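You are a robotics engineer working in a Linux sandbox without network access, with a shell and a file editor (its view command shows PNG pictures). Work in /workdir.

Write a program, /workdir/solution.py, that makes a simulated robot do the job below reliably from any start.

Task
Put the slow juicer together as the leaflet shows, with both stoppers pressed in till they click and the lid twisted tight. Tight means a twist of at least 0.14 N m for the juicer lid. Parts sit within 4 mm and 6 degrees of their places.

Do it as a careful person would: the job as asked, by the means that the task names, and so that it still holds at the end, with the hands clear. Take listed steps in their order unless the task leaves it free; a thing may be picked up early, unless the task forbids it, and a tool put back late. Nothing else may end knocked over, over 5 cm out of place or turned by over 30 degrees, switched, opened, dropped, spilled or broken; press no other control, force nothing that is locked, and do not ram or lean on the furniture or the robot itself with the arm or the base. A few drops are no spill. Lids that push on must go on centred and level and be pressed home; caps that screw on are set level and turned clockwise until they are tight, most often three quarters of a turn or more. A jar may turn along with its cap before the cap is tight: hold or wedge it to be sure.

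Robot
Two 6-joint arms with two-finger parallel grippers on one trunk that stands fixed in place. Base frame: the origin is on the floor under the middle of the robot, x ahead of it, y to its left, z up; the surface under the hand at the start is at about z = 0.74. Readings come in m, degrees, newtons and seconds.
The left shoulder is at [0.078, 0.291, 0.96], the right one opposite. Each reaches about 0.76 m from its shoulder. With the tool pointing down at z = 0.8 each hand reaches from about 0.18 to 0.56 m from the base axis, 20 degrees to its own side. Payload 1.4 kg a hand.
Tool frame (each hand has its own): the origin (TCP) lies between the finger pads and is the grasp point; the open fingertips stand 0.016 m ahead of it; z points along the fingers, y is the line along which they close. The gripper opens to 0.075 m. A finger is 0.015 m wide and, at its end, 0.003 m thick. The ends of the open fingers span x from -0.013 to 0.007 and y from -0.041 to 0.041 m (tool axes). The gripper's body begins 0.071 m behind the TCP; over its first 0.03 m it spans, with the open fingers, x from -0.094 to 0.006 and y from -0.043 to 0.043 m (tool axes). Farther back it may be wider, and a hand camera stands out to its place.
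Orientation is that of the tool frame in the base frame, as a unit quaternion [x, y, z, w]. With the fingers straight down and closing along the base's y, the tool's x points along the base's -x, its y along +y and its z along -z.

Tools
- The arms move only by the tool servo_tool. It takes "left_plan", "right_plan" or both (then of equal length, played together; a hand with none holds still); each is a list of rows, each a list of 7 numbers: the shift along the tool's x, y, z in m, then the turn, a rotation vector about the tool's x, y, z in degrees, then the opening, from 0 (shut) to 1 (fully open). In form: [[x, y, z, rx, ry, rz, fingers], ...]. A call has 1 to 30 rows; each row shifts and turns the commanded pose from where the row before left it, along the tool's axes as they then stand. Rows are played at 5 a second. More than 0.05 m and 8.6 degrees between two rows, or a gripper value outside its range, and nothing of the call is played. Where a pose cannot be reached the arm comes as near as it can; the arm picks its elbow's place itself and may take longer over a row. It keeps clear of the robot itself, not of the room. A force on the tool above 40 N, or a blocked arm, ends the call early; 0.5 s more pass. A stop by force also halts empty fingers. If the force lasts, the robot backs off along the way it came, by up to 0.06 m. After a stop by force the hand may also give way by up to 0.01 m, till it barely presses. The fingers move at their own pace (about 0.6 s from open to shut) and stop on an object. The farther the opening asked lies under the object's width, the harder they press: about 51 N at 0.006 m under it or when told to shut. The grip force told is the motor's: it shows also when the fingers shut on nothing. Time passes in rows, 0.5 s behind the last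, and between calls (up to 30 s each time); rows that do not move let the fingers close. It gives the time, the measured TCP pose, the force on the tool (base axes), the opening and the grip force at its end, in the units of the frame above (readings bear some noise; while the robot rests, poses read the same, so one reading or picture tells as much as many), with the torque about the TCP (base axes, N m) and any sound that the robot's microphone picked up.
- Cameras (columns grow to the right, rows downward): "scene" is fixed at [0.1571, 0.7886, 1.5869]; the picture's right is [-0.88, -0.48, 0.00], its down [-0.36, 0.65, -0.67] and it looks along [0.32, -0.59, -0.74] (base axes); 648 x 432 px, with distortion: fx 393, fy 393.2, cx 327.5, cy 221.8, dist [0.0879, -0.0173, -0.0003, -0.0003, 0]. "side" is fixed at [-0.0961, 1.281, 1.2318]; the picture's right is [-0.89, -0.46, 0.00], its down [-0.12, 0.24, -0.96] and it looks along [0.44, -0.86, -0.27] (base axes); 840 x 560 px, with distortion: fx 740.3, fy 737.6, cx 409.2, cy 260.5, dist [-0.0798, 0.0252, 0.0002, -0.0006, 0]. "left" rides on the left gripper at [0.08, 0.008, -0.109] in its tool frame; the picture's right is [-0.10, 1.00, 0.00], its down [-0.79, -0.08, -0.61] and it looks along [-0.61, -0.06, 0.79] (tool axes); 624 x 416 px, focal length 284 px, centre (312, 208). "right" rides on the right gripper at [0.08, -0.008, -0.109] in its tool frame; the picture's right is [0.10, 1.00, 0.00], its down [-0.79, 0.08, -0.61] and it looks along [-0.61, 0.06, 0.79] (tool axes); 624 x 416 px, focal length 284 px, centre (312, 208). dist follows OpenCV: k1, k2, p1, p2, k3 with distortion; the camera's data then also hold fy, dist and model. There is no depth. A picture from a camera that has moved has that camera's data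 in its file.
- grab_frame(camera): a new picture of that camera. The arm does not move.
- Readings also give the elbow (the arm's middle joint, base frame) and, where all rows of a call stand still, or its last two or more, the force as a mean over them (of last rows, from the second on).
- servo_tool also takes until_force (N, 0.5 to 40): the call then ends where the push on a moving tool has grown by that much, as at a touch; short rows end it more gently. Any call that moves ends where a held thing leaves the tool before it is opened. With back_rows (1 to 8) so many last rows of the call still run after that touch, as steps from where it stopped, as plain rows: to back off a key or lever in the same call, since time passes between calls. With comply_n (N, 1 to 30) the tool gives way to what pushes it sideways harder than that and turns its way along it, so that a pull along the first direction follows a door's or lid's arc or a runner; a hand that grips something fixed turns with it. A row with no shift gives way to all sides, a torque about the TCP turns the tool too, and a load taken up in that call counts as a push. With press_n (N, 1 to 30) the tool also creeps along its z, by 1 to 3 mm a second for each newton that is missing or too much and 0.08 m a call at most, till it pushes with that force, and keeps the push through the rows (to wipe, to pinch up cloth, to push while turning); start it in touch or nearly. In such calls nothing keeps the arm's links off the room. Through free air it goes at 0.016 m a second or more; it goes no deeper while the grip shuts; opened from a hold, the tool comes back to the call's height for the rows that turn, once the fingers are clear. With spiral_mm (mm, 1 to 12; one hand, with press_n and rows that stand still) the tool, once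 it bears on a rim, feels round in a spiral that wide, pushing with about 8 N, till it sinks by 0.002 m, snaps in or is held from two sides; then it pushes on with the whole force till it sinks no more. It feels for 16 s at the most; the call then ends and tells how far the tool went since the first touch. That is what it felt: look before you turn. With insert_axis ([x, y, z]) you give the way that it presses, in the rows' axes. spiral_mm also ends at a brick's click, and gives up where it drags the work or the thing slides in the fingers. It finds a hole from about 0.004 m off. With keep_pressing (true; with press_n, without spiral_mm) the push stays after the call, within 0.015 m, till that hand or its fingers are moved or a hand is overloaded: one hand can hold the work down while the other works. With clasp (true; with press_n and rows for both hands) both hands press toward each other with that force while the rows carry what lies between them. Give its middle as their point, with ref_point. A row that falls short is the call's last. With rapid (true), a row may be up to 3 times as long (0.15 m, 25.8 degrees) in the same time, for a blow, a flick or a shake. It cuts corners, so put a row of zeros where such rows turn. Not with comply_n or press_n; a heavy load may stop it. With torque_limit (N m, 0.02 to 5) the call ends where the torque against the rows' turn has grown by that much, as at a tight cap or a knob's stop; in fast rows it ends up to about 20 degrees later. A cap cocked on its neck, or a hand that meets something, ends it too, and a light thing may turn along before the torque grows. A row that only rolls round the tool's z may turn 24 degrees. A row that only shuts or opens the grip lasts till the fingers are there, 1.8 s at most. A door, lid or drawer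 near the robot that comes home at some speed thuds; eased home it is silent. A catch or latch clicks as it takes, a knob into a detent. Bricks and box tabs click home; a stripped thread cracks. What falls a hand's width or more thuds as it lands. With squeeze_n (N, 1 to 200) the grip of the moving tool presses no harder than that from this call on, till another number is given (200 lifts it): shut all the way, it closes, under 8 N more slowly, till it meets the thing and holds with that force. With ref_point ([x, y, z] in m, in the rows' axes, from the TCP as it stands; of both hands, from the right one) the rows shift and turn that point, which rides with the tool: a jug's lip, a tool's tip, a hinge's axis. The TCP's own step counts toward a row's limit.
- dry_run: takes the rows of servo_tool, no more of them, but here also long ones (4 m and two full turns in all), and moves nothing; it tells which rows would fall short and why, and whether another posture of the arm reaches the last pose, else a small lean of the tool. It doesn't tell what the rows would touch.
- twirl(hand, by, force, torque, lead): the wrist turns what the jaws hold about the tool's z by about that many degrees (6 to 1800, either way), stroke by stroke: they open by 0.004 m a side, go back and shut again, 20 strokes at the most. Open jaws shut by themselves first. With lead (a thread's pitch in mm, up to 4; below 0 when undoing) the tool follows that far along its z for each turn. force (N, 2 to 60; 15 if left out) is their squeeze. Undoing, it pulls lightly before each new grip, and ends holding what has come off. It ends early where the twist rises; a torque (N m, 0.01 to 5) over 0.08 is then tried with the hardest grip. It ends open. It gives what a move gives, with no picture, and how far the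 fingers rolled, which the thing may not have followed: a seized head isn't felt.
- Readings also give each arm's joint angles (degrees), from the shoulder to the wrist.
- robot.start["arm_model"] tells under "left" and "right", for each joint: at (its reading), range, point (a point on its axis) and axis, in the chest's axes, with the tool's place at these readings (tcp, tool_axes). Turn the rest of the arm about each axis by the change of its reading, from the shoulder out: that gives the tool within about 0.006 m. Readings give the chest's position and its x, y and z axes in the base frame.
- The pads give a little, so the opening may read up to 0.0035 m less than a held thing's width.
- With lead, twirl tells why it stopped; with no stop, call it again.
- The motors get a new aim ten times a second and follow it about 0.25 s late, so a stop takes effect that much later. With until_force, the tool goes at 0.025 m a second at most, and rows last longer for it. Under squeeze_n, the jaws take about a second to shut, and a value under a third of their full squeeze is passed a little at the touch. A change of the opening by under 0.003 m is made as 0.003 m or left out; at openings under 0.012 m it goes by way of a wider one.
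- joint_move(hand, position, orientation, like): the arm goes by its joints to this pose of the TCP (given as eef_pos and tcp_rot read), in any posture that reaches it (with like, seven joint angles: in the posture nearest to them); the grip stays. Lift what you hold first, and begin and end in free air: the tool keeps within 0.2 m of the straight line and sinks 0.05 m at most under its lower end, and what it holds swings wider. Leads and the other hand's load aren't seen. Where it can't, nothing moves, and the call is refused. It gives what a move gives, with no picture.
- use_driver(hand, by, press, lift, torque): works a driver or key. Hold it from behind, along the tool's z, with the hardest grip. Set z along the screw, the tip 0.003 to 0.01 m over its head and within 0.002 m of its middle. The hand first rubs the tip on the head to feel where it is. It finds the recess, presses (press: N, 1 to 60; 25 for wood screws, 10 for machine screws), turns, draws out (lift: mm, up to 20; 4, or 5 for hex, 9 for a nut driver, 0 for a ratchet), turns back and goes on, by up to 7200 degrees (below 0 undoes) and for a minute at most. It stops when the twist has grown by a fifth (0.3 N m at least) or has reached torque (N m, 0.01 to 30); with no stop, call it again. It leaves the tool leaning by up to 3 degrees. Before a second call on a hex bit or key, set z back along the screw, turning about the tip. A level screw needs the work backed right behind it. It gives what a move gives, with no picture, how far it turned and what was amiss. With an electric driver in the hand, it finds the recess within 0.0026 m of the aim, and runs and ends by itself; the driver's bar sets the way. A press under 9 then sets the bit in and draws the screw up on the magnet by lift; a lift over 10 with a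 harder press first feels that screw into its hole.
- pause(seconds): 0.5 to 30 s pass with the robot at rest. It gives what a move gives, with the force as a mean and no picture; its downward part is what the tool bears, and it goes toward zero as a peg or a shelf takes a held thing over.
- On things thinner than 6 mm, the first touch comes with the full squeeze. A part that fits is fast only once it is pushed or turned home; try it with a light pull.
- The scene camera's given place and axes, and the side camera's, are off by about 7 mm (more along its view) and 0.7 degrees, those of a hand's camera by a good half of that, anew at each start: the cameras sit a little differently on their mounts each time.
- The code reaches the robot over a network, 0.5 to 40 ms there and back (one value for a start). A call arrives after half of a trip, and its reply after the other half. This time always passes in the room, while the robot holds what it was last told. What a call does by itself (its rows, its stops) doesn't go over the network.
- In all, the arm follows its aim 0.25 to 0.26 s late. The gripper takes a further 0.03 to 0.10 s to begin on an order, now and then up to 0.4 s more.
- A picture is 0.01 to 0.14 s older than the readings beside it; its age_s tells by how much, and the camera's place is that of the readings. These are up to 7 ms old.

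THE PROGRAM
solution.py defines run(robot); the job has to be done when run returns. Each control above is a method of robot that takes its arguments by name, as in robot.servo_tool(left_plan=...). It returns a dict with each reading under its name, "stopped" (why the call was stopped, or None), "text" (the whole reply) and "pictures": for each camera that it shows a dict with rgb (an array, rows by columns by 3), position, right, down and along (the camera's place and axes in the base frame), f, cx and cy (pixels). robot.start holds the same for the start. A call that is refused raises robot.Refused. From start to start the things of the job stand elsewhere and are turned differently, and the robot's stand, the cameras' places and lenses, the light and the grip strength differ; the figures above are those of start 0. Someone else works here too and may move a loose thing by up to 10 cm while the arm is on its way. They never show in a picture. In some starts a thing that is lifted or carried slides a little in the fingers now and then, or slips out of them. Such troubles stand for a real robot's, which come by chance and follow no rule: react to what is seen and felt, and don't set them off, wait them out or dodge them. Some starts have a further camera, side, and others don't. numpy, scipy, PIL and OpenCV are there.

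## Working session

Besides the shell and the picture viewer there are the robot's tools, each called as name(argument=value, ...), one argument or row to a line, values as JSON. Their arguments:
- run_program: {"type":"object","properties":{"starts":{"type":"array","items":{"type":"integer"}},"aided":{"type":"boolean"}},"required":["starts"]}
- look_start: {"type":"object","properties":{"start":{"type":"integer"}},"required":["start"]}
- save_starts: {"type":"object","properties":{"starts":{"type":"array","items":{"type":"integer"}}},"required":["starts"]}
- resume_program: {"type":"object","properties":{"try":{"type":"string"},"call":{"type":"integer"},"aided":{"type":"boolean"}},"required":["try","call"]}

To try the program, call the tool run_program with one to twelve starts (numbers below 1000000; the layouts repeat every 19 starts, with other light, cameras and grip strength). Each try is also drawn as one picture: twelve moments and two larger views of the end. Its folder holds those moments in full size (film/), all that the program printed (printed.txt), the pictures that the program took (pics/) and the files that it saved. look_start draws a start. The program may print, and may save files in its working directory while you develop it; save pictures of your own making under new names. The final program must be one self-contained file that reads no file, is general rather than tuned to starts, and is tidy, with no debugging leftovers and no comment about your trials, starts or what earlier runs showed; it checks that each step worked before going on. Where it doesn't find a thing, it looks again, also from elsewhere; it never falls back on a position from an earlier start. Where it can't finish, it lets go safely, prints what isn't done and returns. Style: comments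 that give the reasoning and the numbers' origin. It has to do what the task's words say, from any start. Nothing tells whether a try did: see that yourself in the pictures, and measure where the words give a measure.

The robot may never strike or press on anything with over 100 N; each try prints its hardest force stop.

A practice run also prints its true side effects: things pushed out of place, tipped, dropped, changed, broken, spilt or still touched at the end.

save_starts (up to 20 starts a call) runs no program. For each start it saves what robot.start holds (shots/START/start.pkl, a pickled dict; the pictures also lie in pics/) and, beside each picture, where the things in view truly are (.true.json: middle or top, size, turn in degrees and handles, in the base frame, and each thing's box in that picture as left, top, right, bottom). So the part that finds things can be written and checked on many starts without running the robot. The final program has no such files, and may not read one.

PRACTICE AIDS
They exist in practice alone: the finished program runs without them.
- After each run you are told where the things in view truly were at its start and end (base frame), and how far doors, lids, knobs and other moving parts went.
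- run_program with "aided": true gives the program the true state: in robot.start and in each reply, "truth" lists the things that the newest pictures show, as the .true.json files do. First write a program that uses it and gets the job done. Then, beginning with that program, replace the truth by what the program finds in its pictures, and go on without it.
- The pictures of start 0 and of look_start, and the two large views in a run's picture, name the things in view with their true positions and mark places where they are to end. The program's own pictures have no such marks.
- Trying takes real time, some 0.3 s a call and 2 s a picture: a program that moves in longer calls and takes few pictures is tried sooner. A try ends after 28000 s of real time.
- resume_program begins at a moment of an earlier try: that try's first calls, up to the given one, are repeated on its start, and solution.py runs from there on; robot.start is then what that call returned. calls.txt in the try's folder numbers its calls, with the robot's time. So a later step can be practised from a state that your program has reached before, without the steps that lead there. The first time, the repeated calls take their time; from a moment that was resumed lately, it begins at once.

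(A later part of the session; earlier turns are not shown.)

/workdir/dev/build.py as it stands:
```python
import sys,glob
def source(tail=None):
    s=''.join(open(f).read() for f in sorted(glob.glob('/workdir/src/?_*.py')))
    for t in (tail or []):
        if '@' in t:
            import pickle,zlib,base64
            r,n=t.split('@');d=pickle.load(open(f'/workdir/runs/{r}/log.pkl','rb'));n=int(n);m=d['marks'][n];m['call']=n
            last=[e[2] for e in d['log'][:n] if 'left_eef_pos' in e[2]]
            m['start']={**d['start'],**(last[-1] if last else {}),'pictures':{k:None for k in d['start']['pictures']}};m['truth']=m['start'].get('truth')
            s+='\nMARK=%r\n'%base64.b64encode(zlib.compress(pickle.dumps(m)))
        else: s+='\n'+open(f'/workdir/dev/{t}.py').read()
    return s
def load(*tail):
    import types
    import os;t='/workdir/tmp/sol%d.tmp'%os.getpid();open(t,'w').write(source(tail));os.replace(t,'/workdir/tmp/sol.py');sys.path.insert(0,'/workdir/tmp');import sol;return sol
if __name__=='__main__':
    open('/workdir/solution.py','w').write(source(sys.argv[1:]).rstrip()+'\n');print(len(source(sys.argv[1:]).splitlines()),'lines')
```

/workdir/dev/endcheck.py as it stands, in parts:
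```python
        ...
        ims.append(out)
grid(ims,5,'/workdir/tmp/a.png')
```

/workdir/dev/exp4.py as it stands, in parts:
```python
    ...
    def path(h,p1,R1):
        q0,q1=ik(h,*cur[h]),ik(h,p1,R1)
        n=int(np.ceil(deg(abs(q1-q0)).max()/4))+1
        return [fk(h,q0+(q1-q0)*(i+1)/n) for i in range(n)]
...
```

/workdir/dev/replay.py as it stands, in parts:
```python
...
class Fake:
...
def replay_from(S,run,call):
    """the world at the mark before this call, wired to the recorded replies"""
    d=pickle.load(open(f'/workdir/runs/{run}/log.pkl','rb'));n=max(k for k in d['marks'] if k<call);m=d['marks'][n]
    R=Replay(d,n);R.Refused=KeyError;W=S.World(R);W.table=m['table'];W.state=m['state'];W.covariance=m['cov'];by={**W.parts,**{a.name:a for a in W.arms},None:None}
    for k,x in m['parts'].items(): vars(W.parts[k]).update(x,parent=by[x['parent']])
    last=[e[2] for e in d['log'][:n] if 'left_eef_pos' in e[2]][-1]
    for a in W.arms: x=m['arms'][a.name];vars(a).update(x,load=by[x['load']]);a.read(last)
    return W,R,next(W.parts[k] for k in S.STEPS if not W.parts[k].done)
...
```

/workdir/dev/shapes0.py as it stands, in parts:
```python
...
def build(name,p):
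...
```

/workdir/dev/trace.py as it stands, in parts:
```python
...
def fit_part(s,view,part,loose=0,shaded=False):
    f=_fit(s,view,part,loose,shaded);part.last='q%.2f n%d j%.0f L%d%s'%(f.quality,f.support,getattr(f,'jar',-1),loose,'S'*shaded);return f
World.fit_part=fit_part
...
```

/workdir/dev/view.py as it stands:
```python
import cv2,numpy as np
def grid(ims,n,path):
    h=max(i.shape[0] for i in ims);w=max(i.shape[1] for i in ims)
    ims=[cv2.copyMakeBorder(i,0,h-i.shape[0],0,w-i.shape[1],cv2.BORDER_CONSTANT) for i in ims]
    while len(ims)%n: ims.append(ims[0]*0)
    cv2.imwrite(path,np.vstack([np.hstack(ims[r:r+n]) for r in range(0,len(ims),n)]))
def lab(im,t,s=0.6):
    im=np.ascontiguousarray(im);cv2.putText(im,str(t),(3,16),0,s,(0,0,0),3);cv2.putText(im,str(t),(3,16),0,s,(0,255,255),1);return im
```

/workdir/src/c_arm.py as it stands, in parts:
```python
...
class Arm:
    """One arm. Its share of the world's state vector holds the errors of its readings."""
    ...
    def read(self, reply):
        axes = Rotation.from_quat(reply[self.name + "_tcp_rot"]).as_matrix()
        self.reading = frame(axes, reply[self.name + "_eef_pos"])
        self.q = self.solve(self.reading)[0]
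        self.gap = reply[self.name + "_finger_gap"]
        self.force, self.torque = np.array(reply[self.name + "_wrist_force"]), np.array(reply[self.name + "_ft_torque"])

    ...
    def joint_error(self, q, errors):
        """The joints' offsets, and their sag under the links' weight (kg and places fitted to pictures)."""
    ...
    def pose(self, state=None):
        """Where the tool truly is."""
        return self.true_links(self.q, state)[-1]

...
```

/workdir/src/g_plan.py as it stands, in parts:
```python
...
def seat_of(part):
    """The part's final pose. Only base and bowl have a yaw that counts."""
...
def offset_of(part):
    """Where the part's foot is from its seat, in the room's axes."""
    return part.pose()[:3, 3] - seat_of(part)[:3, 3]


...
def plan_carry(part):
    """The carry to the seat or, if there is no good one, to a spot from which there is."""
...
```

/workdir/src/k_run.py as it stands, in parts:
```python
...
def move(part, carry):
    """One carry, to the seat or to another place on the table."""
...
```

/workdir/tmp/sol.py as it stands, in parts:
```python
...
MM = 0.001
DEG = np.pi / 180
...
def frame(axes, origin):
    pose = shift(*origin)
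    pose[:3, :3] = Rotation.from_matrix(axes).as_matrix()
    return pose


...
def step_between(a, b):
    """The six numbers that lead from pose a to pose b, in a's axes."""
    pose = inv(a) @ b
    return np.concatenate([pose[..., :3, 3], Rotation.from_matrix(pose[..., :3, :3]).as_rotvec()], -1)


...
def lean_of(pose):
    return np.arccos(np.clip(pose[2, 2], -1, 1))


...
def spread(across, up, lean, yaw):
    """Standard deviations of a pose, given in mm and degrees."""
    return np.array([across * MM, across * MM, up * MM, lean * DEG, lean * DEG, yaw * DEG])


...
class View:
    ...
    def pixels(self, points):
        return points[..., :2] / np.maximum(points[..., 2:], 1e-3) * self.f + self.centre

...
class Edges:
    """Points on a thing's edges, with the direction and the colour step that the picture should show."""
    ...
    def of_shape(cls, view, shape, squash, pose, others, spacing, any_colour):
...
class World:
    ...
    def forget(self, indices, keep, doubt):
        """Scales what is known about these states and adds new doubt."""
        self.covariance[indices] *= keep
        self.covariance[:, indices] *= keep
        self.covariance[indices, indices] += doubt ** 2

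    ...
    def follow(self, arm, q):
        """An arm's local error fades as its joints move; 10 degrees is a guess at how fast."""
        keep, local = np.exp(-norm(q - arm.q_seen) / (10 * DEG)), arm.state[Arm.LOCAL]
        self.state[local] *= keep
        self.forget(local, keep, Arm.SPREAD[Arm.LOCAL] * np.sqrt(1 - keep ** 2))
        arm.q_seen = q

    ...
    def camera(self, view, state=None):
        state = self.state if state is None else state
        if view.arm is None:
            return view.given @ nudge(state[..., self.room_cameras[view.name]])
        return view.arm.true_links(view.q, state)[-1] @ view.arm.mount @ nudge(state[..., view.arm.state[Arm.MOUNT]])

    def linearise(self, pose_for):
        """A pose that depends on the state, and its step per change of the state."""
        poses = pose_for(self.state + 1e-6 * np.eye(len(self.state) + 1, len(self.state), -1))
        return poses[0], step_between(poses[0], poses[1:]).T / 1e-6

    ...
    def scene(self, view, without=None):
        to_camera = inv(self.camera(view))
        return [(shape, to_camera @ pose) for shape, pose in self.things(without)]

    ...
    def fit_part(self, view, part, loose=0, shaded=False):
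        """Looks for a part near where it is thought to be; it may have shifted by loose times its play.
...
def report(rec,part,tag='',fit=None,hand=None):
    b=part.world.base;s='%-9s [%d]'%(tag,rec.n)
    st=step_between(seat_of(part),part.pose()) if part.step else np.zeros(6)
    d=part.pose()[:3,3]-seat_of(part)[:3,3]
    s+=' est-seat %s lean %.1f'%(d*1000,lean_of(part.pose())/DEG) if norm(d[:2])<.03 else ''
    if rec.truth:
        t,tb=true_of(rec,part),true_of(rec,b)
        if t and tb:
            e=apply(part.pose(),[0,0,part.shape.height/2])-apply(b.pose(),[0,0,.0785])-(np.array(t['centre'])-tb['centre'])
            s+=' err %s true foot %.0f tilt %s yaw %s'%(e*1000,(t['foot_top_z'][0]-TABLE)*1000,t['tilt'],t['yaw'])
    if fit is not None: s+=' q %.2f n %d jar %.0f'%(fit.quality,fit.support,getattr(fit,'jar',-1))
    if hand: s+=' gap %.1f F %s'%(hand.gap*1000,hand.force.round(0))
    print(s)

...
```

```bash
cd /workdir && cat > dev/t74.py <<'E'
import sys;sys.path.insert(0,'dev')
import build,replay,numpy as np,pickle
from view import *
S=build.load();globals().update({k:v for k,v in vars(S).items() if not k.startswith('__')})
np.set_printoptions(precision=1,suppress=True,linewidth=200)
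W,R,p=replay.replay_from(S,'068_start210',170)
v0=W.view
def view(c,picture=None):
    v=v0(c,picture);v.rgb=cv2.imdecode(R.d['log'][R.n-1][2]['pictures'][c]['rgb'],1);return v
W.view=view
f0=W.fit_part;ims=[]
def fp(v,part,loose=0,shaded=False):
    b=part.pose()
    f=f0(v,part,loose,shaded)
    if part is p and R.n>218 and v.arm:
        sd=np.sqrt(np.diag(W.covariance)[p.state])/[MM,MM,MM,DEG,DEG,DEG]
        print(R.n,v.name,loose,shaded,'q%.2f n%d'%(f.quality,f.support),f.good,offset_of(p)*1000,'lean %.1f'%(lean_of(p.pose())/DEG),sd)
        if R.n>230 and loose==1:
            im=cv2.resize(v.rgb[:,:,::-1],None,fx=3,fy=3,interpolation=cv2.INTER_CUBIC);im=np.clip(im*1.5,0,255).astype(np.uint8)
            for pose,col in((inv(W.camera(v))@seat_of(p),(0,255,0)),(f.pose,(0,0,255))):
                e=Edges.of_shape(v,p.shape,np.eye(3),pose,W.scene(v,p),5,False)
                for x in e.pixels: cv2.circle(im,tuple(((x+.5)*3).astype(int)),1,col,-1)
            c=np.clip((e.pixels.mean(0)*3).astype(int),270,[1872-270,1248-270]);ims.append(lab(im[c[1]-270:c[1]+270,c[0]-270:c[0]+270][::-1,::-1],R.n))
    return f
W.fit_part=fp
move(p,plan_carry(p));move(p,plan_carry(p))
grid(ims,4,'tmp/a.png')
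E
OMP_NUM_THREADS=1 timeout 500 python3 dev/t74.py
```

```text
219 left 1 False q0.43 n69 True [-126.6 -202.3   23.7] lean 0.3 [0.6 0.8 0.8 0.5 0.5 1.5]
221 left 1 False q0.42 n49 True [-2.2  2.2 17.5] lean 1.7 [0.5 0.7 0.6 0.4 0.4 1.5]
226 left 1 False q0.51 n40 True [-0.2 -0.5 12.4] lean 0.3 [0.4 0.6 0.6 0.3 0.3 1.5]
230 left 1 False q0.47 n36 True [ 0.7 -0.7 -0. ] lean 0.4 [0.4 0.6 0.6 0.3 0.3 1.5]
234 left 1 False q0.48 n43 True [ 0.9  0.2 -0.4] lean 0.5 [0.7 1.  1.1 0.6 0.6 1.5]
236 left 1 False q0.22 n25 False [ 0.9  0.2 -0.4] lean 0.5 [0.7 1.  1.1 0.6 0.6 1.5]
236 left 3 False q0.41 n31 False [ 0.9  0.2 -0.4] lean 0.5 [0.7 1.  1.1 0.6 0.6 1.5]
236 left 0 True q0.24 n25 False [ 0.9  0.2 -0.4] lean 0.5 [0.7 1.  1.1 0.6 0.6 1.5]
238 left 1 False q0.27 n53 False [ 1.   0.2 -0.4] lean 0.5 [0.7 1.  1.1 0.6 0.6 1.5]
238 left 3 False q0.57 n55 True [9.2 4.8 1.7] lean 0.7 [1.  1.5 1.5 0.7 0.6 3.3]
240 left 1 False q0.11 n13 False [9.2 4.8 1.7] lean 0.7 [1.  1.5 1.5 0.7 0.6 3.3]
240 left 3 False q0.14 n9 False [9.2 4.8 1.7] lean 0.7 [1.  1.5 1.5 0.7 0.6 3.3]
240 left 0 True q0.13 n15 False [9.2 4.8 1.7] lean 0.7 [1.  1.5 1.5 0.7 0.6 3.3]
```

View /workdir/tmp/a.png

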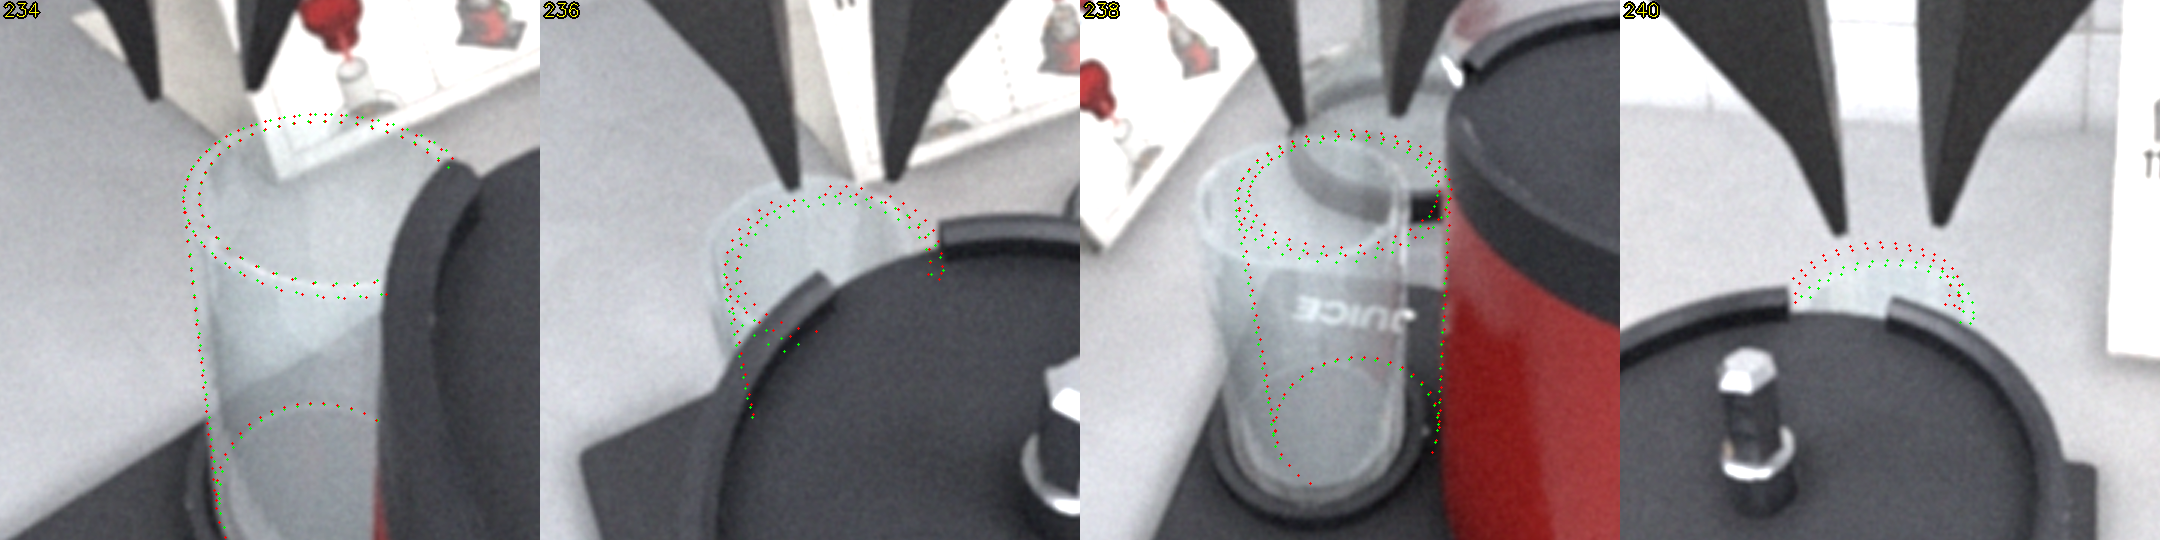

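```bash
cd /workdir && cat > dev/t75.py <<'E'
import sys;sys.path.insert(0,'dev')
import build,replay,numpy as np,pickle
from view import *
S=build.load();globals().update({k:v for k,v in vars(S).items() if not k.startswith('__')})
np.set_printoptions(precision=1,suppress=True,linewidth=200)
W,R,p=replay.replay_from(S,'068_start210',170)
v0=W.view
def view(c,picture=None):
    v=v0(c,picture);v.rgb=cv2.imdecode(R.d['log'][R.n-1][2]['pictures'][c]['rgb'],1);return v
W.view=view
f0=W.fit_part;ims=[]
def fp(v,part,loose=0,shaded=False):
    if v.arm: W.follow(v.arm,v.q)
    pf=lambda s:inv(W.camera(v,s))@part.pose(s)
    pose,rates=W.linearise(pf);C=rates@W.covariance@rates.T
    f=f0(v,part,loose,shaded)
    if R.n>203 and v.arm and f.support>0 and (part is W.base or R.n in(236,238)):
        s=step_between(pose,f.pose)+f.step;j=s@inv(C+f.noise)@s
        U=np.array([MM,MM,MM,DEG,DEG,DEG])
        print(R.n,v.name,part.name,loose,'q%.2f n%d'%(f.quality,f.support),f.good,'jar %.0f'%j,s/U,np.sqrt(np.diag(C))/U, (v.q/DEG).round() if part is W.base else '')
        if R.n>230 and part is W.base:
            im=cv2.resize(v.rgb[:,:,::-1],None,fx=1.5,fy=1.5,interpolation=cv2.INTER_CUBIC);im=np.clip(im*1.5,0,255).astype(np.uint8)
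            for pose,col in((pose,(0,255,0)),(f.pose,(0,0,255))):
                e=Edges.of_shape(v,part.shape,np.eye(3),pose,W.scene(v,part),5,False)
                for x in e.pixels: cv2.circle(im,tuple(((x+.5)*1.5).astype(int)),1,col,-1)
            ims.append(lab(im[::-1,::-1],R.n))
    return f
W.fit_part=fp
move(p,plan_carry(p));move(p,plan_carry(p))
a=W.arms[0];print(W.state[a.state[:6]]/DEG,np.sqrt(np.diag(W.covariance))[a.state[:6]]/DEG)
grid(ims,2,'tmp/a.png')
E
OMP_NUM_THREADS=1 timeout 500 python3 dev/t75.py
```

```text
204 left base 0 q0.52 n64 True jar 3 [-8.6 -3.2  5.1 -0.5 -0.1  0.2] [1.1 0.9 1.1 0.2 0.2 0.2] [42. 49. 59. 38. 93.  6.]
212 left base 0 q0.43 n42 True jar 1 [ 3.9 -0.   5.8  0.4  3.5 -0.2] [0.8 0.6 0.8 0.2 0.2 0.2] [42. 52. 59. 34. 93.  6.]
215 left base 0 q0.46 n31 True jar 1 [ 3.1  0.1  5.3  0.9  2.6 -0.2] [0.8 0.6 0.8 0.2 0.2 0.2] [42. 55. 59. 31. 93.  6.]
219 left base 0 q0.49 n37 True jar 1 [-3.3 -4.8 -5.4  1.7 -4.   2.3] [0.9 0.7 0.8 0.2 0.2 0.2] [42. 53. 56. 37. 93.  6.]
221 left base 0 q0.13 n252 False jar 5 [ 0.2  1.1 -0.7  0.7 -0.5  0.6] [0.8 0.9 0.8 0.2 0.2 0.2] [17. 57. 50. 40. 86. -7.]
226 left base 0 q0.46 n260 True jar 7 [ 0.4  2.3  1.  -0.1  0.3  0. ] [0.7 0.8 0.8 0.2 0.2 0.2] [17. 55. 55. 36. 86. -7.]
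230 left base 0 q0.49 n293 True jar 8 [-0.5  2.  -0.3 -0.2  0.2 -0.1] [0.6 0.7 0.7 0.2 0.2 0.2] [17. 55. 58. 33. 86. -7.]
234 left base 0 q0.40 n216 True jar 3 [ 0.3  0.9  1.1 -0.3  0.1  0.3] [0.8 0.8 0.7 0.2 0.2 0.2] [17. 50. 56. 39. 86. -7.]
236 left base 0 q0.22 n188 False jar 20 [1.1 4.6 1.  0.8 0.2 0.5] [0.9 0.9 0.7 0.2 0.2 0.2] [20. 53. 39. 64. 92.  2.]
236 left lid 0 q0.12 n163 False jar 1 [ 1.4 -0.9 -0.6 -0.2 -0.2  0.1] [1.2 1.  1.  0.2 0.2 5.2] 
236 left leaflet 0 q0.07 n328 False jar 5 [ 1.4 -4.  -2.4 -1.2  0.4 -0.1] [1.1 1.3 1.5 0.2 0.2 0.2] 
236 left bowl 0 q0.54 n7 True jar 1 [14.6  1.5  9.8  0.1 -4.7 -0.1] [1.1 1.1 1.1 0.2 0.2 0.2] 
236 left hopper 0 q0.13 n65 False jar 3 [10.3 -7.  -2.6  0.1 -2.8  0.1] [1.8 0.8 1.6 0.2 0.2 5.4] 
236 left sieve 0 q0.09 n69 False jar 1 [ 3.9 -4.2 -2.7  0.1  1.8  0.1] [1.4 0.8 1.2 0.2 0.2 7.4] 
236 left juice cup 1 q0.22 n25 False jar 7 [ 0.6 -1.7  2.3  0.7  0.9  0. ] [1.1 1.3 1.3 0.6 0.6 1.5] 
236 left juice cup 3 q0.41 n31 False jar 52 [ 6.1 -2.2  2.7 -0.6  2.5  0. ] [1.1 1.3 1.3 0.6 0.6 1.5] 
236 left juice cup 0 q0.24 n25 False jar 0 [-3.   2.9  2.2  1.   1.2 -0. ] [1.1 1.3 1.3 0.6 0.6 1.5] 
238 left base 0 q0.10 n321 False jar 5 [ 0.7  2.4 -1.   0.3 -0.1  0.1] [1.  1.  0.8 0.2 0.2 0.2] [ 10.  54.  40.  66.  66. -54.]
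238 left lid 0 q0.12 n104 False jar 1 [ 1.2  1.9  0.2  0.3 -0.2  0.1] [1.3 1.  1.1 0.2 0.2 5.2] 
238 left pulp cup 0 q0.34 n15 True jar 5 [-3.8 -7.5 -7.6 -1.1  1.8 -0.1] [1.3 1.4 1.  0.4 0.3 1.7] 
238 left leaflet 0 q0.07 n223 False jar 3 [-4.3 -3.5 -1.  -1.   0.4 -0.3] [1.  1.4 1.6 0.2 0.2 0.2] 
238 left pusher 0 q0.07 n30 False jar 0 [  1.1 -12.5  -3.7  -0.3  -3.1   0. ] [1.3 1.  1.2 0.2 0.2 5.6] 
238 left seal 0 q0.08 n14 False jar 0 [  5.8   3.8  -0.5  -4.4 -15.    0. ] [1.3 1.2 1.2 0.3 0.2 6.4] 
238 left juice stopper 0 q0.06 n19 False jar 1 [ 2.  -2.  -3.7 10.2  0.1  0.1] [1.4 1.2 1.4 0.3 0.2 6.6] 
238 left juice cup 1 q0.27 n53 False jar 3 [-1.8 -0.2  1.   0.5  0.5 -0. ] [1.1 1.4 1.3 0.6 0.6 1.5] 
238 left juice cup 3 q0.57 n55 True jar 84 [10.7  0.1  3.2 -0.8  0.4  0. ] [1.1 1.4 1.3 0.6 0.6 1.5] 
240 left base 0 q0.53 n212 True jar 4 [-1.8 -1.9  0.6 -0.2 -0.  -0.1] [1.  1.  0.7 0.2 0.2 0.2] [ 32.  40.  59.  58. 115.  50.]
[-0.3  0.8  0.2  3.3 -2.1 -1.9] [0.3 0.2 0.2 0.1 0.  0.3]
```

View /workdir/tmp/a.png

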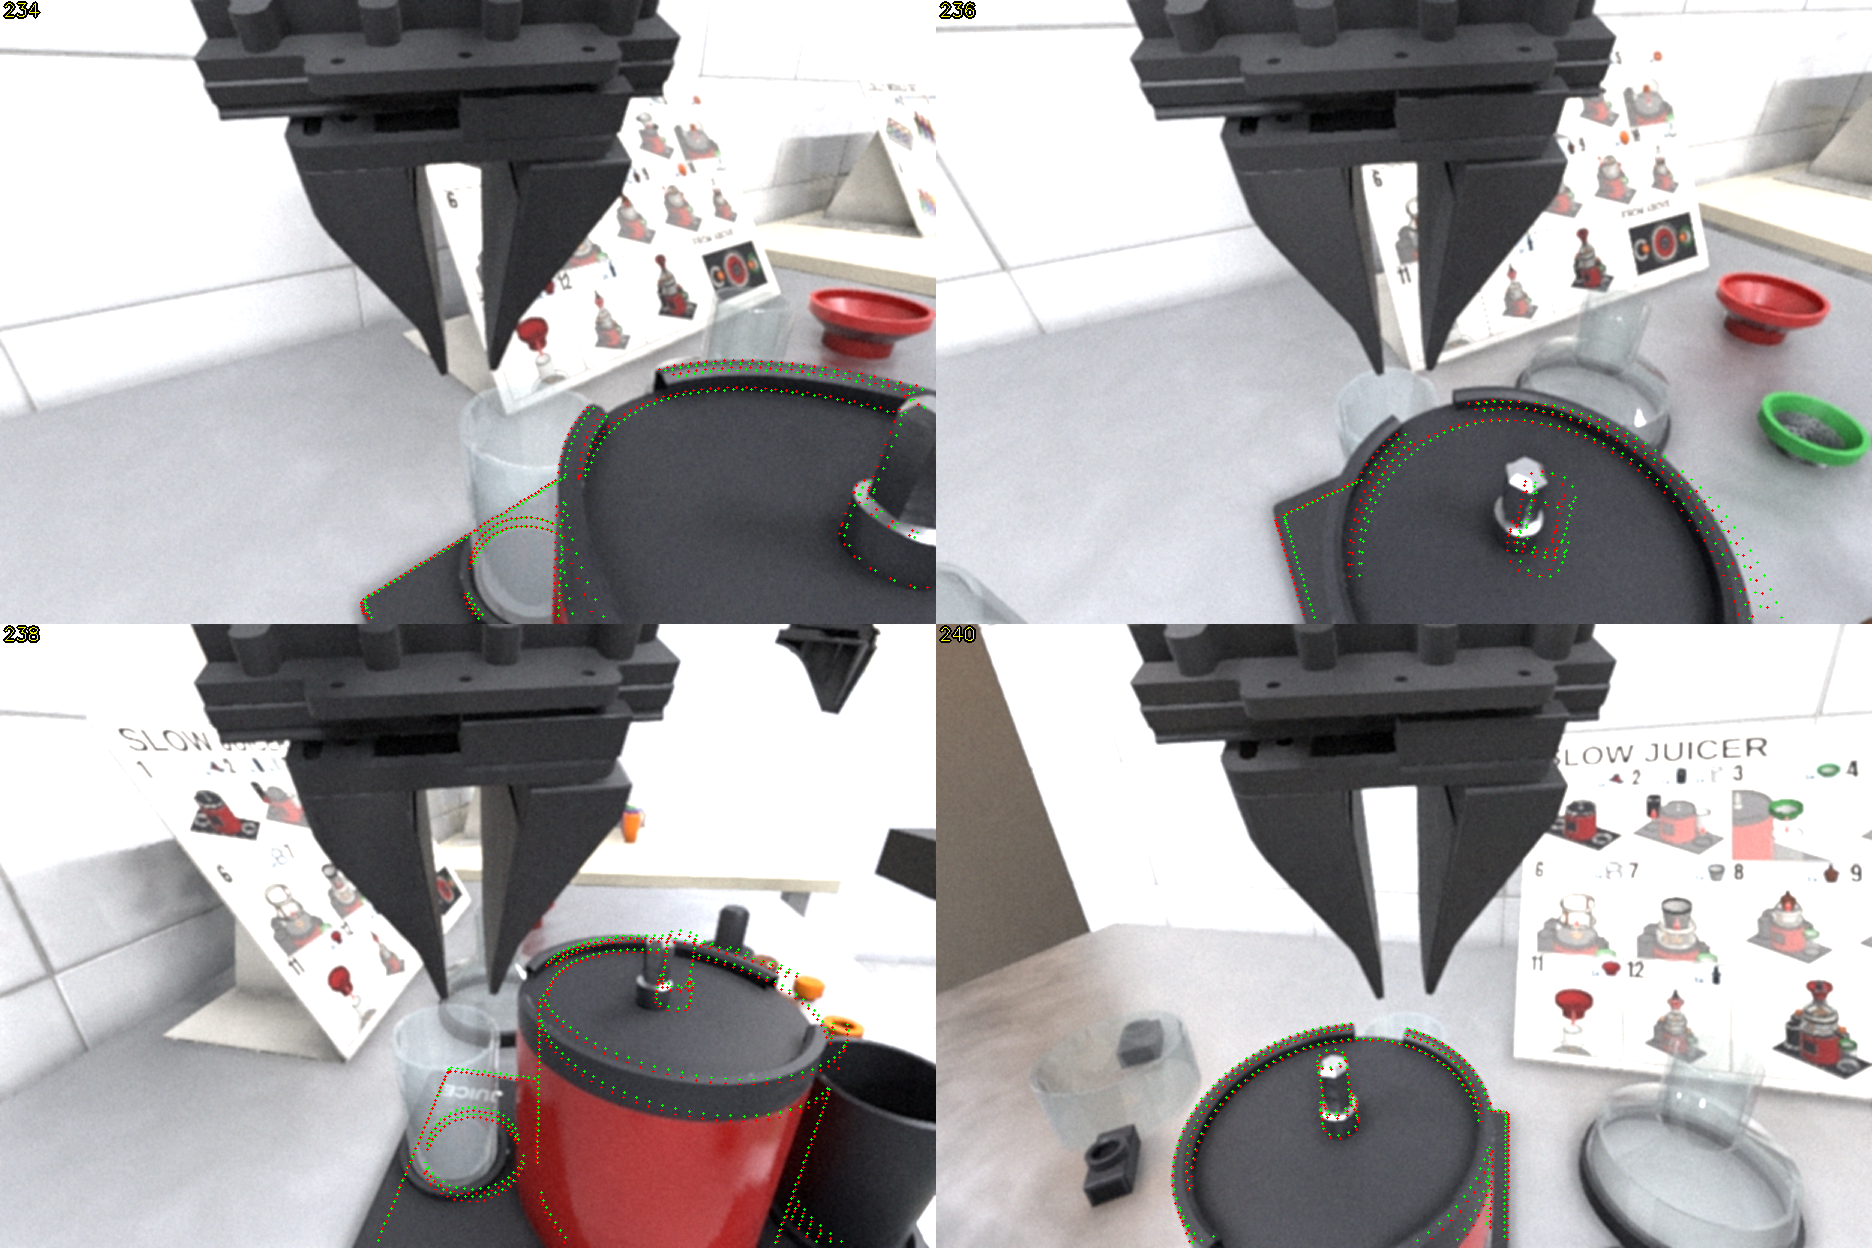

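```bash
cd /workdir && cat > dev/t76.py <<'E'
import sys;sys.path.insert(0,'dev')
import build,replay,numpy as np,pickle
S=build.load();globals().update({k:v for k,v in vars(S).items() if not k.startswith('__')})
np.set_printoptions(precision=2,suppress=True,linewidth=200)
d=pickle.load(open('runs/068_start210/log.pkl','rb'));W=World(replay.Fake(d['start']));a=W.arms[0]
U=np.array([MM,MM,MM,DEG,DEG,DEG])
for i,(n,k,r) in enumerate(d['log'],1):
    if 'left_eef_pos' in r: a.read(r)
    if 217<i<250:
        if 'left' in r['pictures']:
            p=r['pictures']['left'];g=frame(np.c_[p["right"], p["down"], p["along"]], p["position"])
            print(i,'pic',step_between(a.reading@a.mount,g)/U,p.get('age_s'),r.get('time'),r.get('taken'))
        elif 'left_plan' in k: print(i,len(k['left_plan']),r['time'],r['left_joint angles'],r['left_wrist_force'])
print({k:v for k,v in d['log'][235][2].items() if k not in('pictures','truth')},d['log'][235][2]['pictures']['left'].keys())
E
OMP_NUM_THREADS=1 timeout 500 python3 dev/t76.py
```

```text
218 4 342.6 [42.2, 52.8, 0.0, 55.4, 37.5, 93.3, 6.1] [0.8, -0.4, -2.9]
219 pic [ 0.27  0.17 -1.11 -0.1  -0.03  0.08] 0.053 None 
220 20 349.0 [17.0, 56.7, 0.0, 49.8, 40.6, 86.4, -7.2] [3.5, -1.7, -0.9]
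221 pic [ 0.63  0.05 -1.06 -0.06 -0.03  0.11] 0.048 None 
224 3 350.9 [17.1, 54.6, 0.0, 55.0, 36.3, 86.4, -6.8] [5.7, -2.7, 1.4]
225 3 352.1 [17.0, 54.7, 0.0, 55.3, 35.6, 86.4, -6.8] [1.1, 0.7, 0.0]
226 pic [ 0.49 -0.32 -1.16 -0.12 -0.06  0.13] 0.048 None 
227 3 353.4 [16.9, 54.9, 0.0, 56.1, 34.7, 86.4, -6.8] [-0.3, 0.8, 1.0]
228 3 354.5 [17.0, 55.1, 0.0, 56.7, 33.7, 86.4, -6.7] [2.2, -0.3, -0.6]
229 3 355.6 [17.0, 55.2, 0.0, 57.4, 32.9, 86.4, -6.7] [-3.5, 0.8, 1.2]
230 pic [-0.08 -0.2  -0.88 -0.08  0.07  0.  ] 0.045 None 
231 3 356.9 [17.0, 55.3, 0.0, 57.1, 33.1, 86.4, -6.7] [-4.0, 1.0, -0.2]
232 1 357.9 [17.0, 55.5, 0.0, 56.7, 33.2, 86.4, -6.7] [-3.6, 0.9, -1.0]
233 5 359.4 [16.8, 50.4, 0.0, 55.5, 39.6, 86.4, -6.8] [-0.3, -0.3, -0.8]
234 pic [ 0.37 -0.18 -1.07 -0.09 -0.06  0.03] 0.045 None 
235 5 361.2 [20.4, 53.2, 0.0, 38.7, 63.8, 91.7, 2.1] [2.3, -0.8, -0.2]
236 pic [ 0.23 -0.31 -1.25 -0.12 -0.05  0.11] 0.053 None 
237 10 363.9 [10.3, 54.4, 0.0, 39.5, 65.8, 66.2, -53.9] [-4.3, -0.2, -0.9]
238 pic [ 0.63  0.09 -1.23 -0.04 -0.09  0.07] 0.045 None 
239 16 368.0 [32.3, 39.9, 0.0, 58.8, 58.0, 114.8, 50.1] [-1.1, 2.0, -1.0]
240 pic [ 0.31  0.27 -0.99 -0.05  0.07  0.03] 0.027 None 
241 8 371.4 [16.6, 54.0, 0.0, 47.1, 47.1, 90.7, 2.0] [-2.1, 0.4, 0.2]
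242 pic [ 0.18 -0.39 -0.9  -0.08  0.03  0.14] 0.049 None 
245 4 373.5 [17.1, 56.3, 0.0, 48.9, 43.0, 91.2, 1.8] [0.4, -0.1, 0.9]
246 pic [ 0.2   0.03 -1.07 -0.08  0.05  0.12] 0.038 None 
247 3 374.8 [17.6, 58.5, 0.0, 48.1, 41.5, 92.0, 1.8] [-6.6, 2.5, 0.5]
248 3 375.9 [17.6, 59.3, 0.0, 48.7, 40.2, 92.0, 1.8] [-0.8, -0.3, 1.2]
249 pic [ 0.   -0.37 -1.16 -0.15  0.01  0.1 ] 0.046 None 
{'stopped': None, 'text': 'taken', 'taken': ''} dict_keys(['position', 'right', 'down', 'along', 'f', 'cx', 'cy', 'age_s', 'rgb'])
```

```bash
cd /workdir && cat > dev/t77.py <<'E'
# which joint explains views in which the base doesn't fit?  usage: run first last
import sys;sys.path.insert(0,'dev')
import build,replay,numpy as np,pickle,cv2
S=build.load();globals().update({k:v for k,v in vars(S).items() if not k.startswith('__')})
np.set_printoptions(precision=1,suppress=True,linewidth=200)
run,a,b=sys.argv[1],int(sys.argv[2]),int(sys.argv[3])
W,R,p=replay.replay_from(S,run,a);d=R.d
st=(W.state.copy(),W.covariance.copy())
for i,(n,k,r) in enumerate(d['log'],1):
    if 'left_eef_pos' in r:
        for h in W.arms: h.read(r)
    if a<=i<=b:
        for c,pic in r['pictures'].items():
            if c not in('left','right'): continue
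            W.state,W.covariance=st[0].copy(),st[1].copy()
            v=W.view(c,dict(pic,rgb=cv2.imdecode(pic['rgb'],1)));v.arm.q_seen=v.q+9
            f=W.fit_part(v,W.base)
            if f.support<60: continue
            W.state,W.covariance=st[0].copy(),st[1].copy();v.arm.q_seen=v.q+9
            o=v.arm.state[Arm.OFFSET];W.forget(o,1,np.array([.5,.3,.3,1,1.5,1.5])*DEG)
            g=W.fit_part(v,W.base)
            e=np.zeros(30);e[Arm.SAG]=1
            print(i,c[0],'q%.2f->%.2f n%d'%(f.quality,g.quality,g.support),(W.state-st[0])[o]/DEG,(v.q/DEG).round(),'torque',np.round(v.arm.joint_error(v.q,e)[3:5]*10,1))
E
OMP_NUM_THREADS=1 timeout 500 python3 dev/t77.py 068_start210 170 380
```

```text
178 r q0.72->0.73 n64 [-0.2 -0.   0.1  0.1 -0.1 -0.5] [  3.  12. 121.  22.  91.  -1.] torque [ 6.3 -0.1]
180 r q0.51->0.51 n255 [-0.1 -0.   0.   0.2 -0.1  0.4] [26. 35. 89. 30. 92. -0.] torque [ 6.5 -0.2]
186 r q0.49->0.50 n255 [-0.1 -0.   0.   0.3 -0.1  0.4] [26. 35. 89. 30. 92. -0.] torque [ 6.5 -0.2]
189 r q0.51->0.51 n192 [-0.1 -0.   0.   0.3 -0.3  0. ] [26. 37. 92. 25. 91. -0.] torque [ 6.5 -0.1]
193 r q0.52->0.53 n174 [-0.2 -0.   0.   0.3 -0.5 -0. ] [26. 37. 93. 23. 91. -0.] torque [ 6.6 -0.1]
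197 r q0.51->0.51 n247 [-0.   0.   0.   0.3  0.   0.2] [26. 31. 92. 31. 91. -0.] torque [ 6.6 -0.1]
199 r q0.51->0.55 n286 [ 0.1 -0.  -0.  -0.2  0.1  0.2] [26. 41. 61. 67. 91.  2.] torque [ 2.3 -0. ]
201 r q0.69->0.70 n222 [-0.1  0.   0.   0.  -0.3 -0.1] [ 24.  50.  45.  83.  80. -89.] torque [0.4 0.3]
204 l q0.52->0.54 n64 [ 0.1  0.1  0.   0.1  0.4 -0.1] [42. 49. 59. 38. 93.  6.] torque [ 8.7 -0.2]
209 l q0.51->0.53 n64 [ 0.1  0.1  0.   0.1  0.4 -0.1] [42. 49. 59. 38. 93.  6.] torque [ 8.7 -0.2]
221 l q0.12->0.37 n265 [ 0.2  0.   0.1  0.7 -0.4 -0.2] [17. 57. 50. 40. 86. -7.] torque [8.3 0.3]
226 l q0.37->0.38 n262 [ 0.1 -0.   0.   0.4 -0.4 -0.3] [17. 55. 55. 36. 86. -7.] torque [8.7 0.3]
230 l q0.49->0.42 n303 [ 0.1 -0.2 -0.   0.5 -0.5 -0.3] [17. 55. 58. 33. 86. -7.] torque [8.7 0.3]
234 l q0.40->0.41 n216 [ 0.3  0.2  0.1 -0.2  0.1  0. ] [17. 50. 56. 39. 86. -7.] torque [8.7 0.3]
236 l q0.20->0.51 n194 [ 0.7  0.3  0.2  0.5 -0.3 -0.2] [20. 53. 39. 64. 92.  2.] torque [ 6.  -0.2]
238 l q0.13->0.45 n333 [ 0.9  0.2  0.2  0.7 -0.3  0.1] [ 10.  54.  40.  66.  66. -54.] torque [5.2 1.9]
240 l q0.53->0.54 n212 [-0.1  0.2  0.1 -0.2  0.2 -0.2] [ 32.  40.  59.  58. 115.  50.] torque [ 6. -2.]
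242 l q0.19->0.31 n165 [0. 0. 0. 0. 0. 0.] [17. 54. 47. 47. 91.  2.] torque [ 8.1 -0. ]
246 l q0.21->0.34 n219 [ 0.2 -0.1 -0.   1.  -0.7  0. ] [17. 56. 49. 43. 91.  2.] torque [ 8.1 -0.1]
249 l q0.10->0.46 n243 [ 0.4  0.2  0.1  0.3 -0.4  0.2] [18. 59. 49. 40. 92.  2.] torque [ 8.  -0.2]
254 l q0.07->0.35 n175 [ 0.7 -0.   0.   1.4 -0.3  0.5] [18. 59. 41. 48. 93.  2.] torque [ 8.  -0.3]
255 l q0.06->0.36 n174 [ 0.7 -0.1  0.   1.4 -0.3  0.4] [18. 59. 41. 48. 93.  2.] torque [ 8.  -0.3]
257 l q0.07->0.36 n263 [ 0.7 -0.1  0.   1.4 -0.9 -0.1] [17. 59. 44. 46. 87. -8.] torque [7.8 0.2]
262 l q0.11->0.46 n277 [0.6 0.2 0.1 0.2 0.1 0.1] [17. 57. 50. 41. 86. -8.] torque [8.  0.3]
267 l q0.46->0.41 n306 [ 0.1 -0.1  0.   0.8 -0.6 -0.4] [17. 57. 53. 37. 85. -7.] torque [8.4 0.4]
270 l q0.41->0.40 n295 [ 0.2  0.   0.1  0.6 -0.5 -0.2] [17. 57. 52. 39. 86. -7.] torque [8.2 0.3]
274 l q0.46->0.40 n308 [ 0.2 -0.1  0.   0.7 -0.6 -0.3] [17. 57. 53. 37. 86. -7.] torque [8.3 0.3]
278 l q0.12->0.40 n216 [0.6 0.2 0.1 0.1 0.1 0.1] [16. 52. 50. 44. 86. -8.] torque [8.4 0.3]
280 l q0.08->0.51 n194 [ 0.8  0.3  0.2  0.6 -0.4 -0.1] [20. 54. 37. 65. 92.  2.] torque [ 6.  -0.2]
282 l q0.10->0.43 n334 [ 0.9  0.3  0.2  0.8 -0.4  0.1] [ 10.  56.  37.  67.  66. -54.] torque [5.3 1.9]
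284 l q0.48->0.49 n212 [ 0.1  0.1  0.1  0.4 -0.3  0.2] [ 34.  50.  39.  72. 118.  62.] torque [ 4.7 -2.4]
286 l q0.38->0.38 n164 [ 0.3  0.1  0.  -0.3  0.1 -0.1] [15. 37. 84. 11. 87.  1.] torque [12.   0.2]
290 l q0.49->0.49 n200 [ 0.   0.1 -0.  -0.4 -0.1 -0. ] [17. 40. 85.  6. 89.  0.] torque [12.   0.1]
293 l q0.51->0.52 n146 [ 0.  -0.  -0.   0.  -0.2 -0.5] [17. 44. 85.  3. 90.  0.] torque [12.1  0. ]
297 l q0.36->0.36 n150 [ 0.1  0.1  0.  -0.  -0.  -0.3] [17. 40. 82.  9. 89.  0.] torque [12.1  0. ]
299 l q0.47->0.48 n269 [ 0.3  0.2 -0.  -0.3  0.1 -0.1] [16. 40. 88.  1. 82. -9.] torque [12.4  0.5]
304 l q0.45->0.46 n207 [ 0.3  0.1 -0.  -0.3  0.2  0.1] [15. 40. 89. -1. 82. -9.] torque [12.5  0.5]
308 l q0.46->0.46 n212 [ 0.2  0.1 -0.1 -0.2  0.4  0.2] [15. 41. 91. -5. 82. -9.] torque [12.8  0.5]
311 l q0.48->0.49 n213 [ 0.3  0.2 -0.  -0.3  0.2  0.1] [15. 41. 90. -2. 82. -9.] torque [12.5  0.5]
316 l q0.47->0.47 n215 [ 0.1  0.1 -0.1 -0.3  0.4  0.2] [15. 41. 90. -4. 81. -9.] torque [12.7  0.6]
319 l q0.47->0.48 n211 [ 0.2  0.2 -0.  -0.3  0.4  0.2] [15. 40. 90. -1. 81. -9.] torque [12.4  0.6]
324 l q0.47->0.47 n215 [ 0.1  0.1 -0.  -0.4  0.5  0.3] [15. 41. 90. -3. 81. -9.] torque [12.6  0.6]
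327 l q0.45->0.45 n205 [ 0.2  0.1 -0.  -0.4  0.3  0.1] [15. 41. 88.  1. 81. -9.] torque [12.4  0.6]
332 l q0.44->0.45 n219 [ 0.1  0.1 -0.  -0.3  0.4  0.1] [15. 42. 88. -1. 81. -9.] torque [12.5  0.6]
336 l q0.35->0.36 n208 [ 0.2  0.1  0.  -0.2  0.4  0.3] [15. 35. 90.  5. 81. -9.] torque [12.5  0.6]
338 l q0.40->0.40 n253 [ 0.1  0.1  0.  -0.3  0.3  0. ] [18. 36. 73. 38. 85. -9.] torque [8.5 0.4]
340 l q0.08->0.46 n243 [ 0.7  0.3  0.2  1.1 -0.9  0.5] [ 31.  59.  30.  71. 117.  59.] torque [ 5.2 -2.2]
342 l q0.13->0.46 n346 [ 1.1  0.3  0.3  1.3 -0.3 -0.4] [  4.  60.  33.  71.  53. -70.] torque [4.  3.2]
344 l q0.35->0.35 n235 [ 0.1  0.2  0.  -0.4  0.3  0.3] [ 12.  40.  79.  16.  72. -20.] torque [11.1  1.3]
348 l q0.38->0.30 n273 [0. 0. 0. 0. 0. 0.] [ 13.  43.  78.  13.  72. -20.] torque [11.1  1.3]
351 l q0.40->0.41 n234 [ 0.1  0.  -0.  -0.2  0.6  0.3] [ 14.  47.  77.  11.  72. -19.] torque [11.1  1.3]
356 l q0.36->0.27 n217 [0. 0. 0. 0. 0. 0.] [ 14.  44.  74.  18.  72. -19.] torque [11.   1.3]
358 l q0.39->0.34 n257 [-0.3 -0.   0.   0.2 -0.6 -0.4] [ 16.  43.  80.  11.  81. -11.] torque [11.5  0.6]
363 l q0.39->0.39 n258 [ 0.   0.1 -0.  -0.3  0.1  0.1] [ 16.  44.  80.  10.  81. -11.] torque [11.5  0.6]
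367 l q0.46->0.47 n232 [ 0.1  0.1 -0.  -0.3  0.5  0.2] [ 16.  45.  81.   7.  81. -11.] torque [11.6  0.6]
371 l q0.36->0.37 n221 [ 0.3  0.1  0.  -0.2  0.4  0.3] [ 16.  38.  83.  12.  81. -11.] torque [11.6  0.6]
373 l q0.08->0.49 n191 [ 0.7  0.3  0.2  0.6 -0.4 -0.2] [20. 54. 38. 64. 92.  2.] torque [ 6.1 -0.1]
375 l q0.48->0.48 n336 [ 0.2  0.1  0.  -0.2  0.1  0.4] [  5.  45.  63.  49.  56. -57.] torque [5.9 2.9]
378 r q0.60->0.62 n144 [-0.3 -0.1  0.1  0.2 -0.3 -0.4] [16. 37. 94. 24. 92.  2.] torque [ 6.5 -0.2]
```

```bash
cd /workdir && cat > dev/t78.py <<'E'
# how often does the base fail in a hand's view and fit with a looser arm?
import sys;sys.path.insert(0,'dev')
import build,replay,numpy as np,pickle,cv2,glob
S=build.load();globals().update({k:v for k,v in vars(S).items() if not k.startswith('__')})
np.set_printoptions(precision=1,suppress=True,linewidth=200)
for f in sys.argv[1:]:
    d=pickle.load(open(f,'rb'));W=World(replay.Fake(d['start']));m=None;N=0;out=[]
    by={**W.parts,**{a.name:a for a in W.arms},None:None}
    for i,(n,k,r) in enumerate(d['log'],1):
        if i-1 in d['marks']:
            m=d['marks'][i-1]
            for kk,x in m['parts'].items(): vars(W.parts[kk]).update(x,parent=by[x['parent']])
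        if 'left_eef_pos' in r:
            for h in W.arms: h.read(r)
        if not m or not W.parts['pulp cup'].done: continue
        for c,pic in r['pictures'].items():
            if c not in('left','right'): continue
            W.state,W.covariance=m['state'].copy(),m['cov'].copy()
            v=W.view(c,dict(pic,rgb=cv2.imdecode(pic['rgb'],1)));v.arm.q_seen=v.q+9
            a=W.fit_part(v,W.base)
            if a.support<100: continue
            N+=1
            if a.good: continue
            W.forget(v.arm.state[Arm.LOCAL],1,spread(4,4,.7,.7));p0=W.camera(v)
            g=W.fit_part(v,W.base);sh=(W.camera(v)-p0)[:3,3]*1000
            out.append((g.good and a.quality<.25 and norm(sh)>3,'%d%s %.2f>%.2f %s q%s'%(i,c[0],a.quality,g.quality,sh.round().astype(int),(v.q[:3]/DEG).round().astype(int))))
    print(f[5:17],N,'fail',len(out),'rescued',sum(o[0] for o in out),[o[1] for o in out if o[0]][:3],flush=True)
E
export OMP_NUM_THREADS=1; (timeout 560 python3 dev/t78.py runs/068*/log.pkl runs/067_start20[1246]/log.pkl runs/055*/log.pkl > tmp/o1.txt 2>&1 &) ; timeout 560 python3 dev/t78.py runs/062*/log.pkl runs/059*/log.pkl runs/054*/log.pkl > tmp/o2.txt 2>&1; sleep 5; cat tmp/o1.txt tmp/o2.txt
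```

```text
068_start203 51 fail 5 rescued 0 []
068_start205 47 fail 13 rescued 0 []
068_start207 53 fail 4 rescued 0 []
068_start208 40 fail 0 rescued 0 []
068_start209 52 fail 4 rescued 0 []
062_start195 55 fail 10 rescued 0 []
062_start196 56 fail 3 rescued 0 []
062_start197 50 fail 2 rescued 0 []
062_start198 31 fail 4 rescued 0 []
062_start199 25 fail 1 rescued 0 []
062_start200 58 fail 4 rescued 0 []
Traceback (most recent call last):
  File "/workdir/dev/t78.py", line 7, in <module>
    d=pickle.load(open(f,'rb'));W=World(replay.Fake(d['start']));m=None;N=0;out=[]
                  ~~~~^^^^^^^^
FileNotFoundError: [Errno 2] No such file or directory: 'runs/059*/log.pkl'
```

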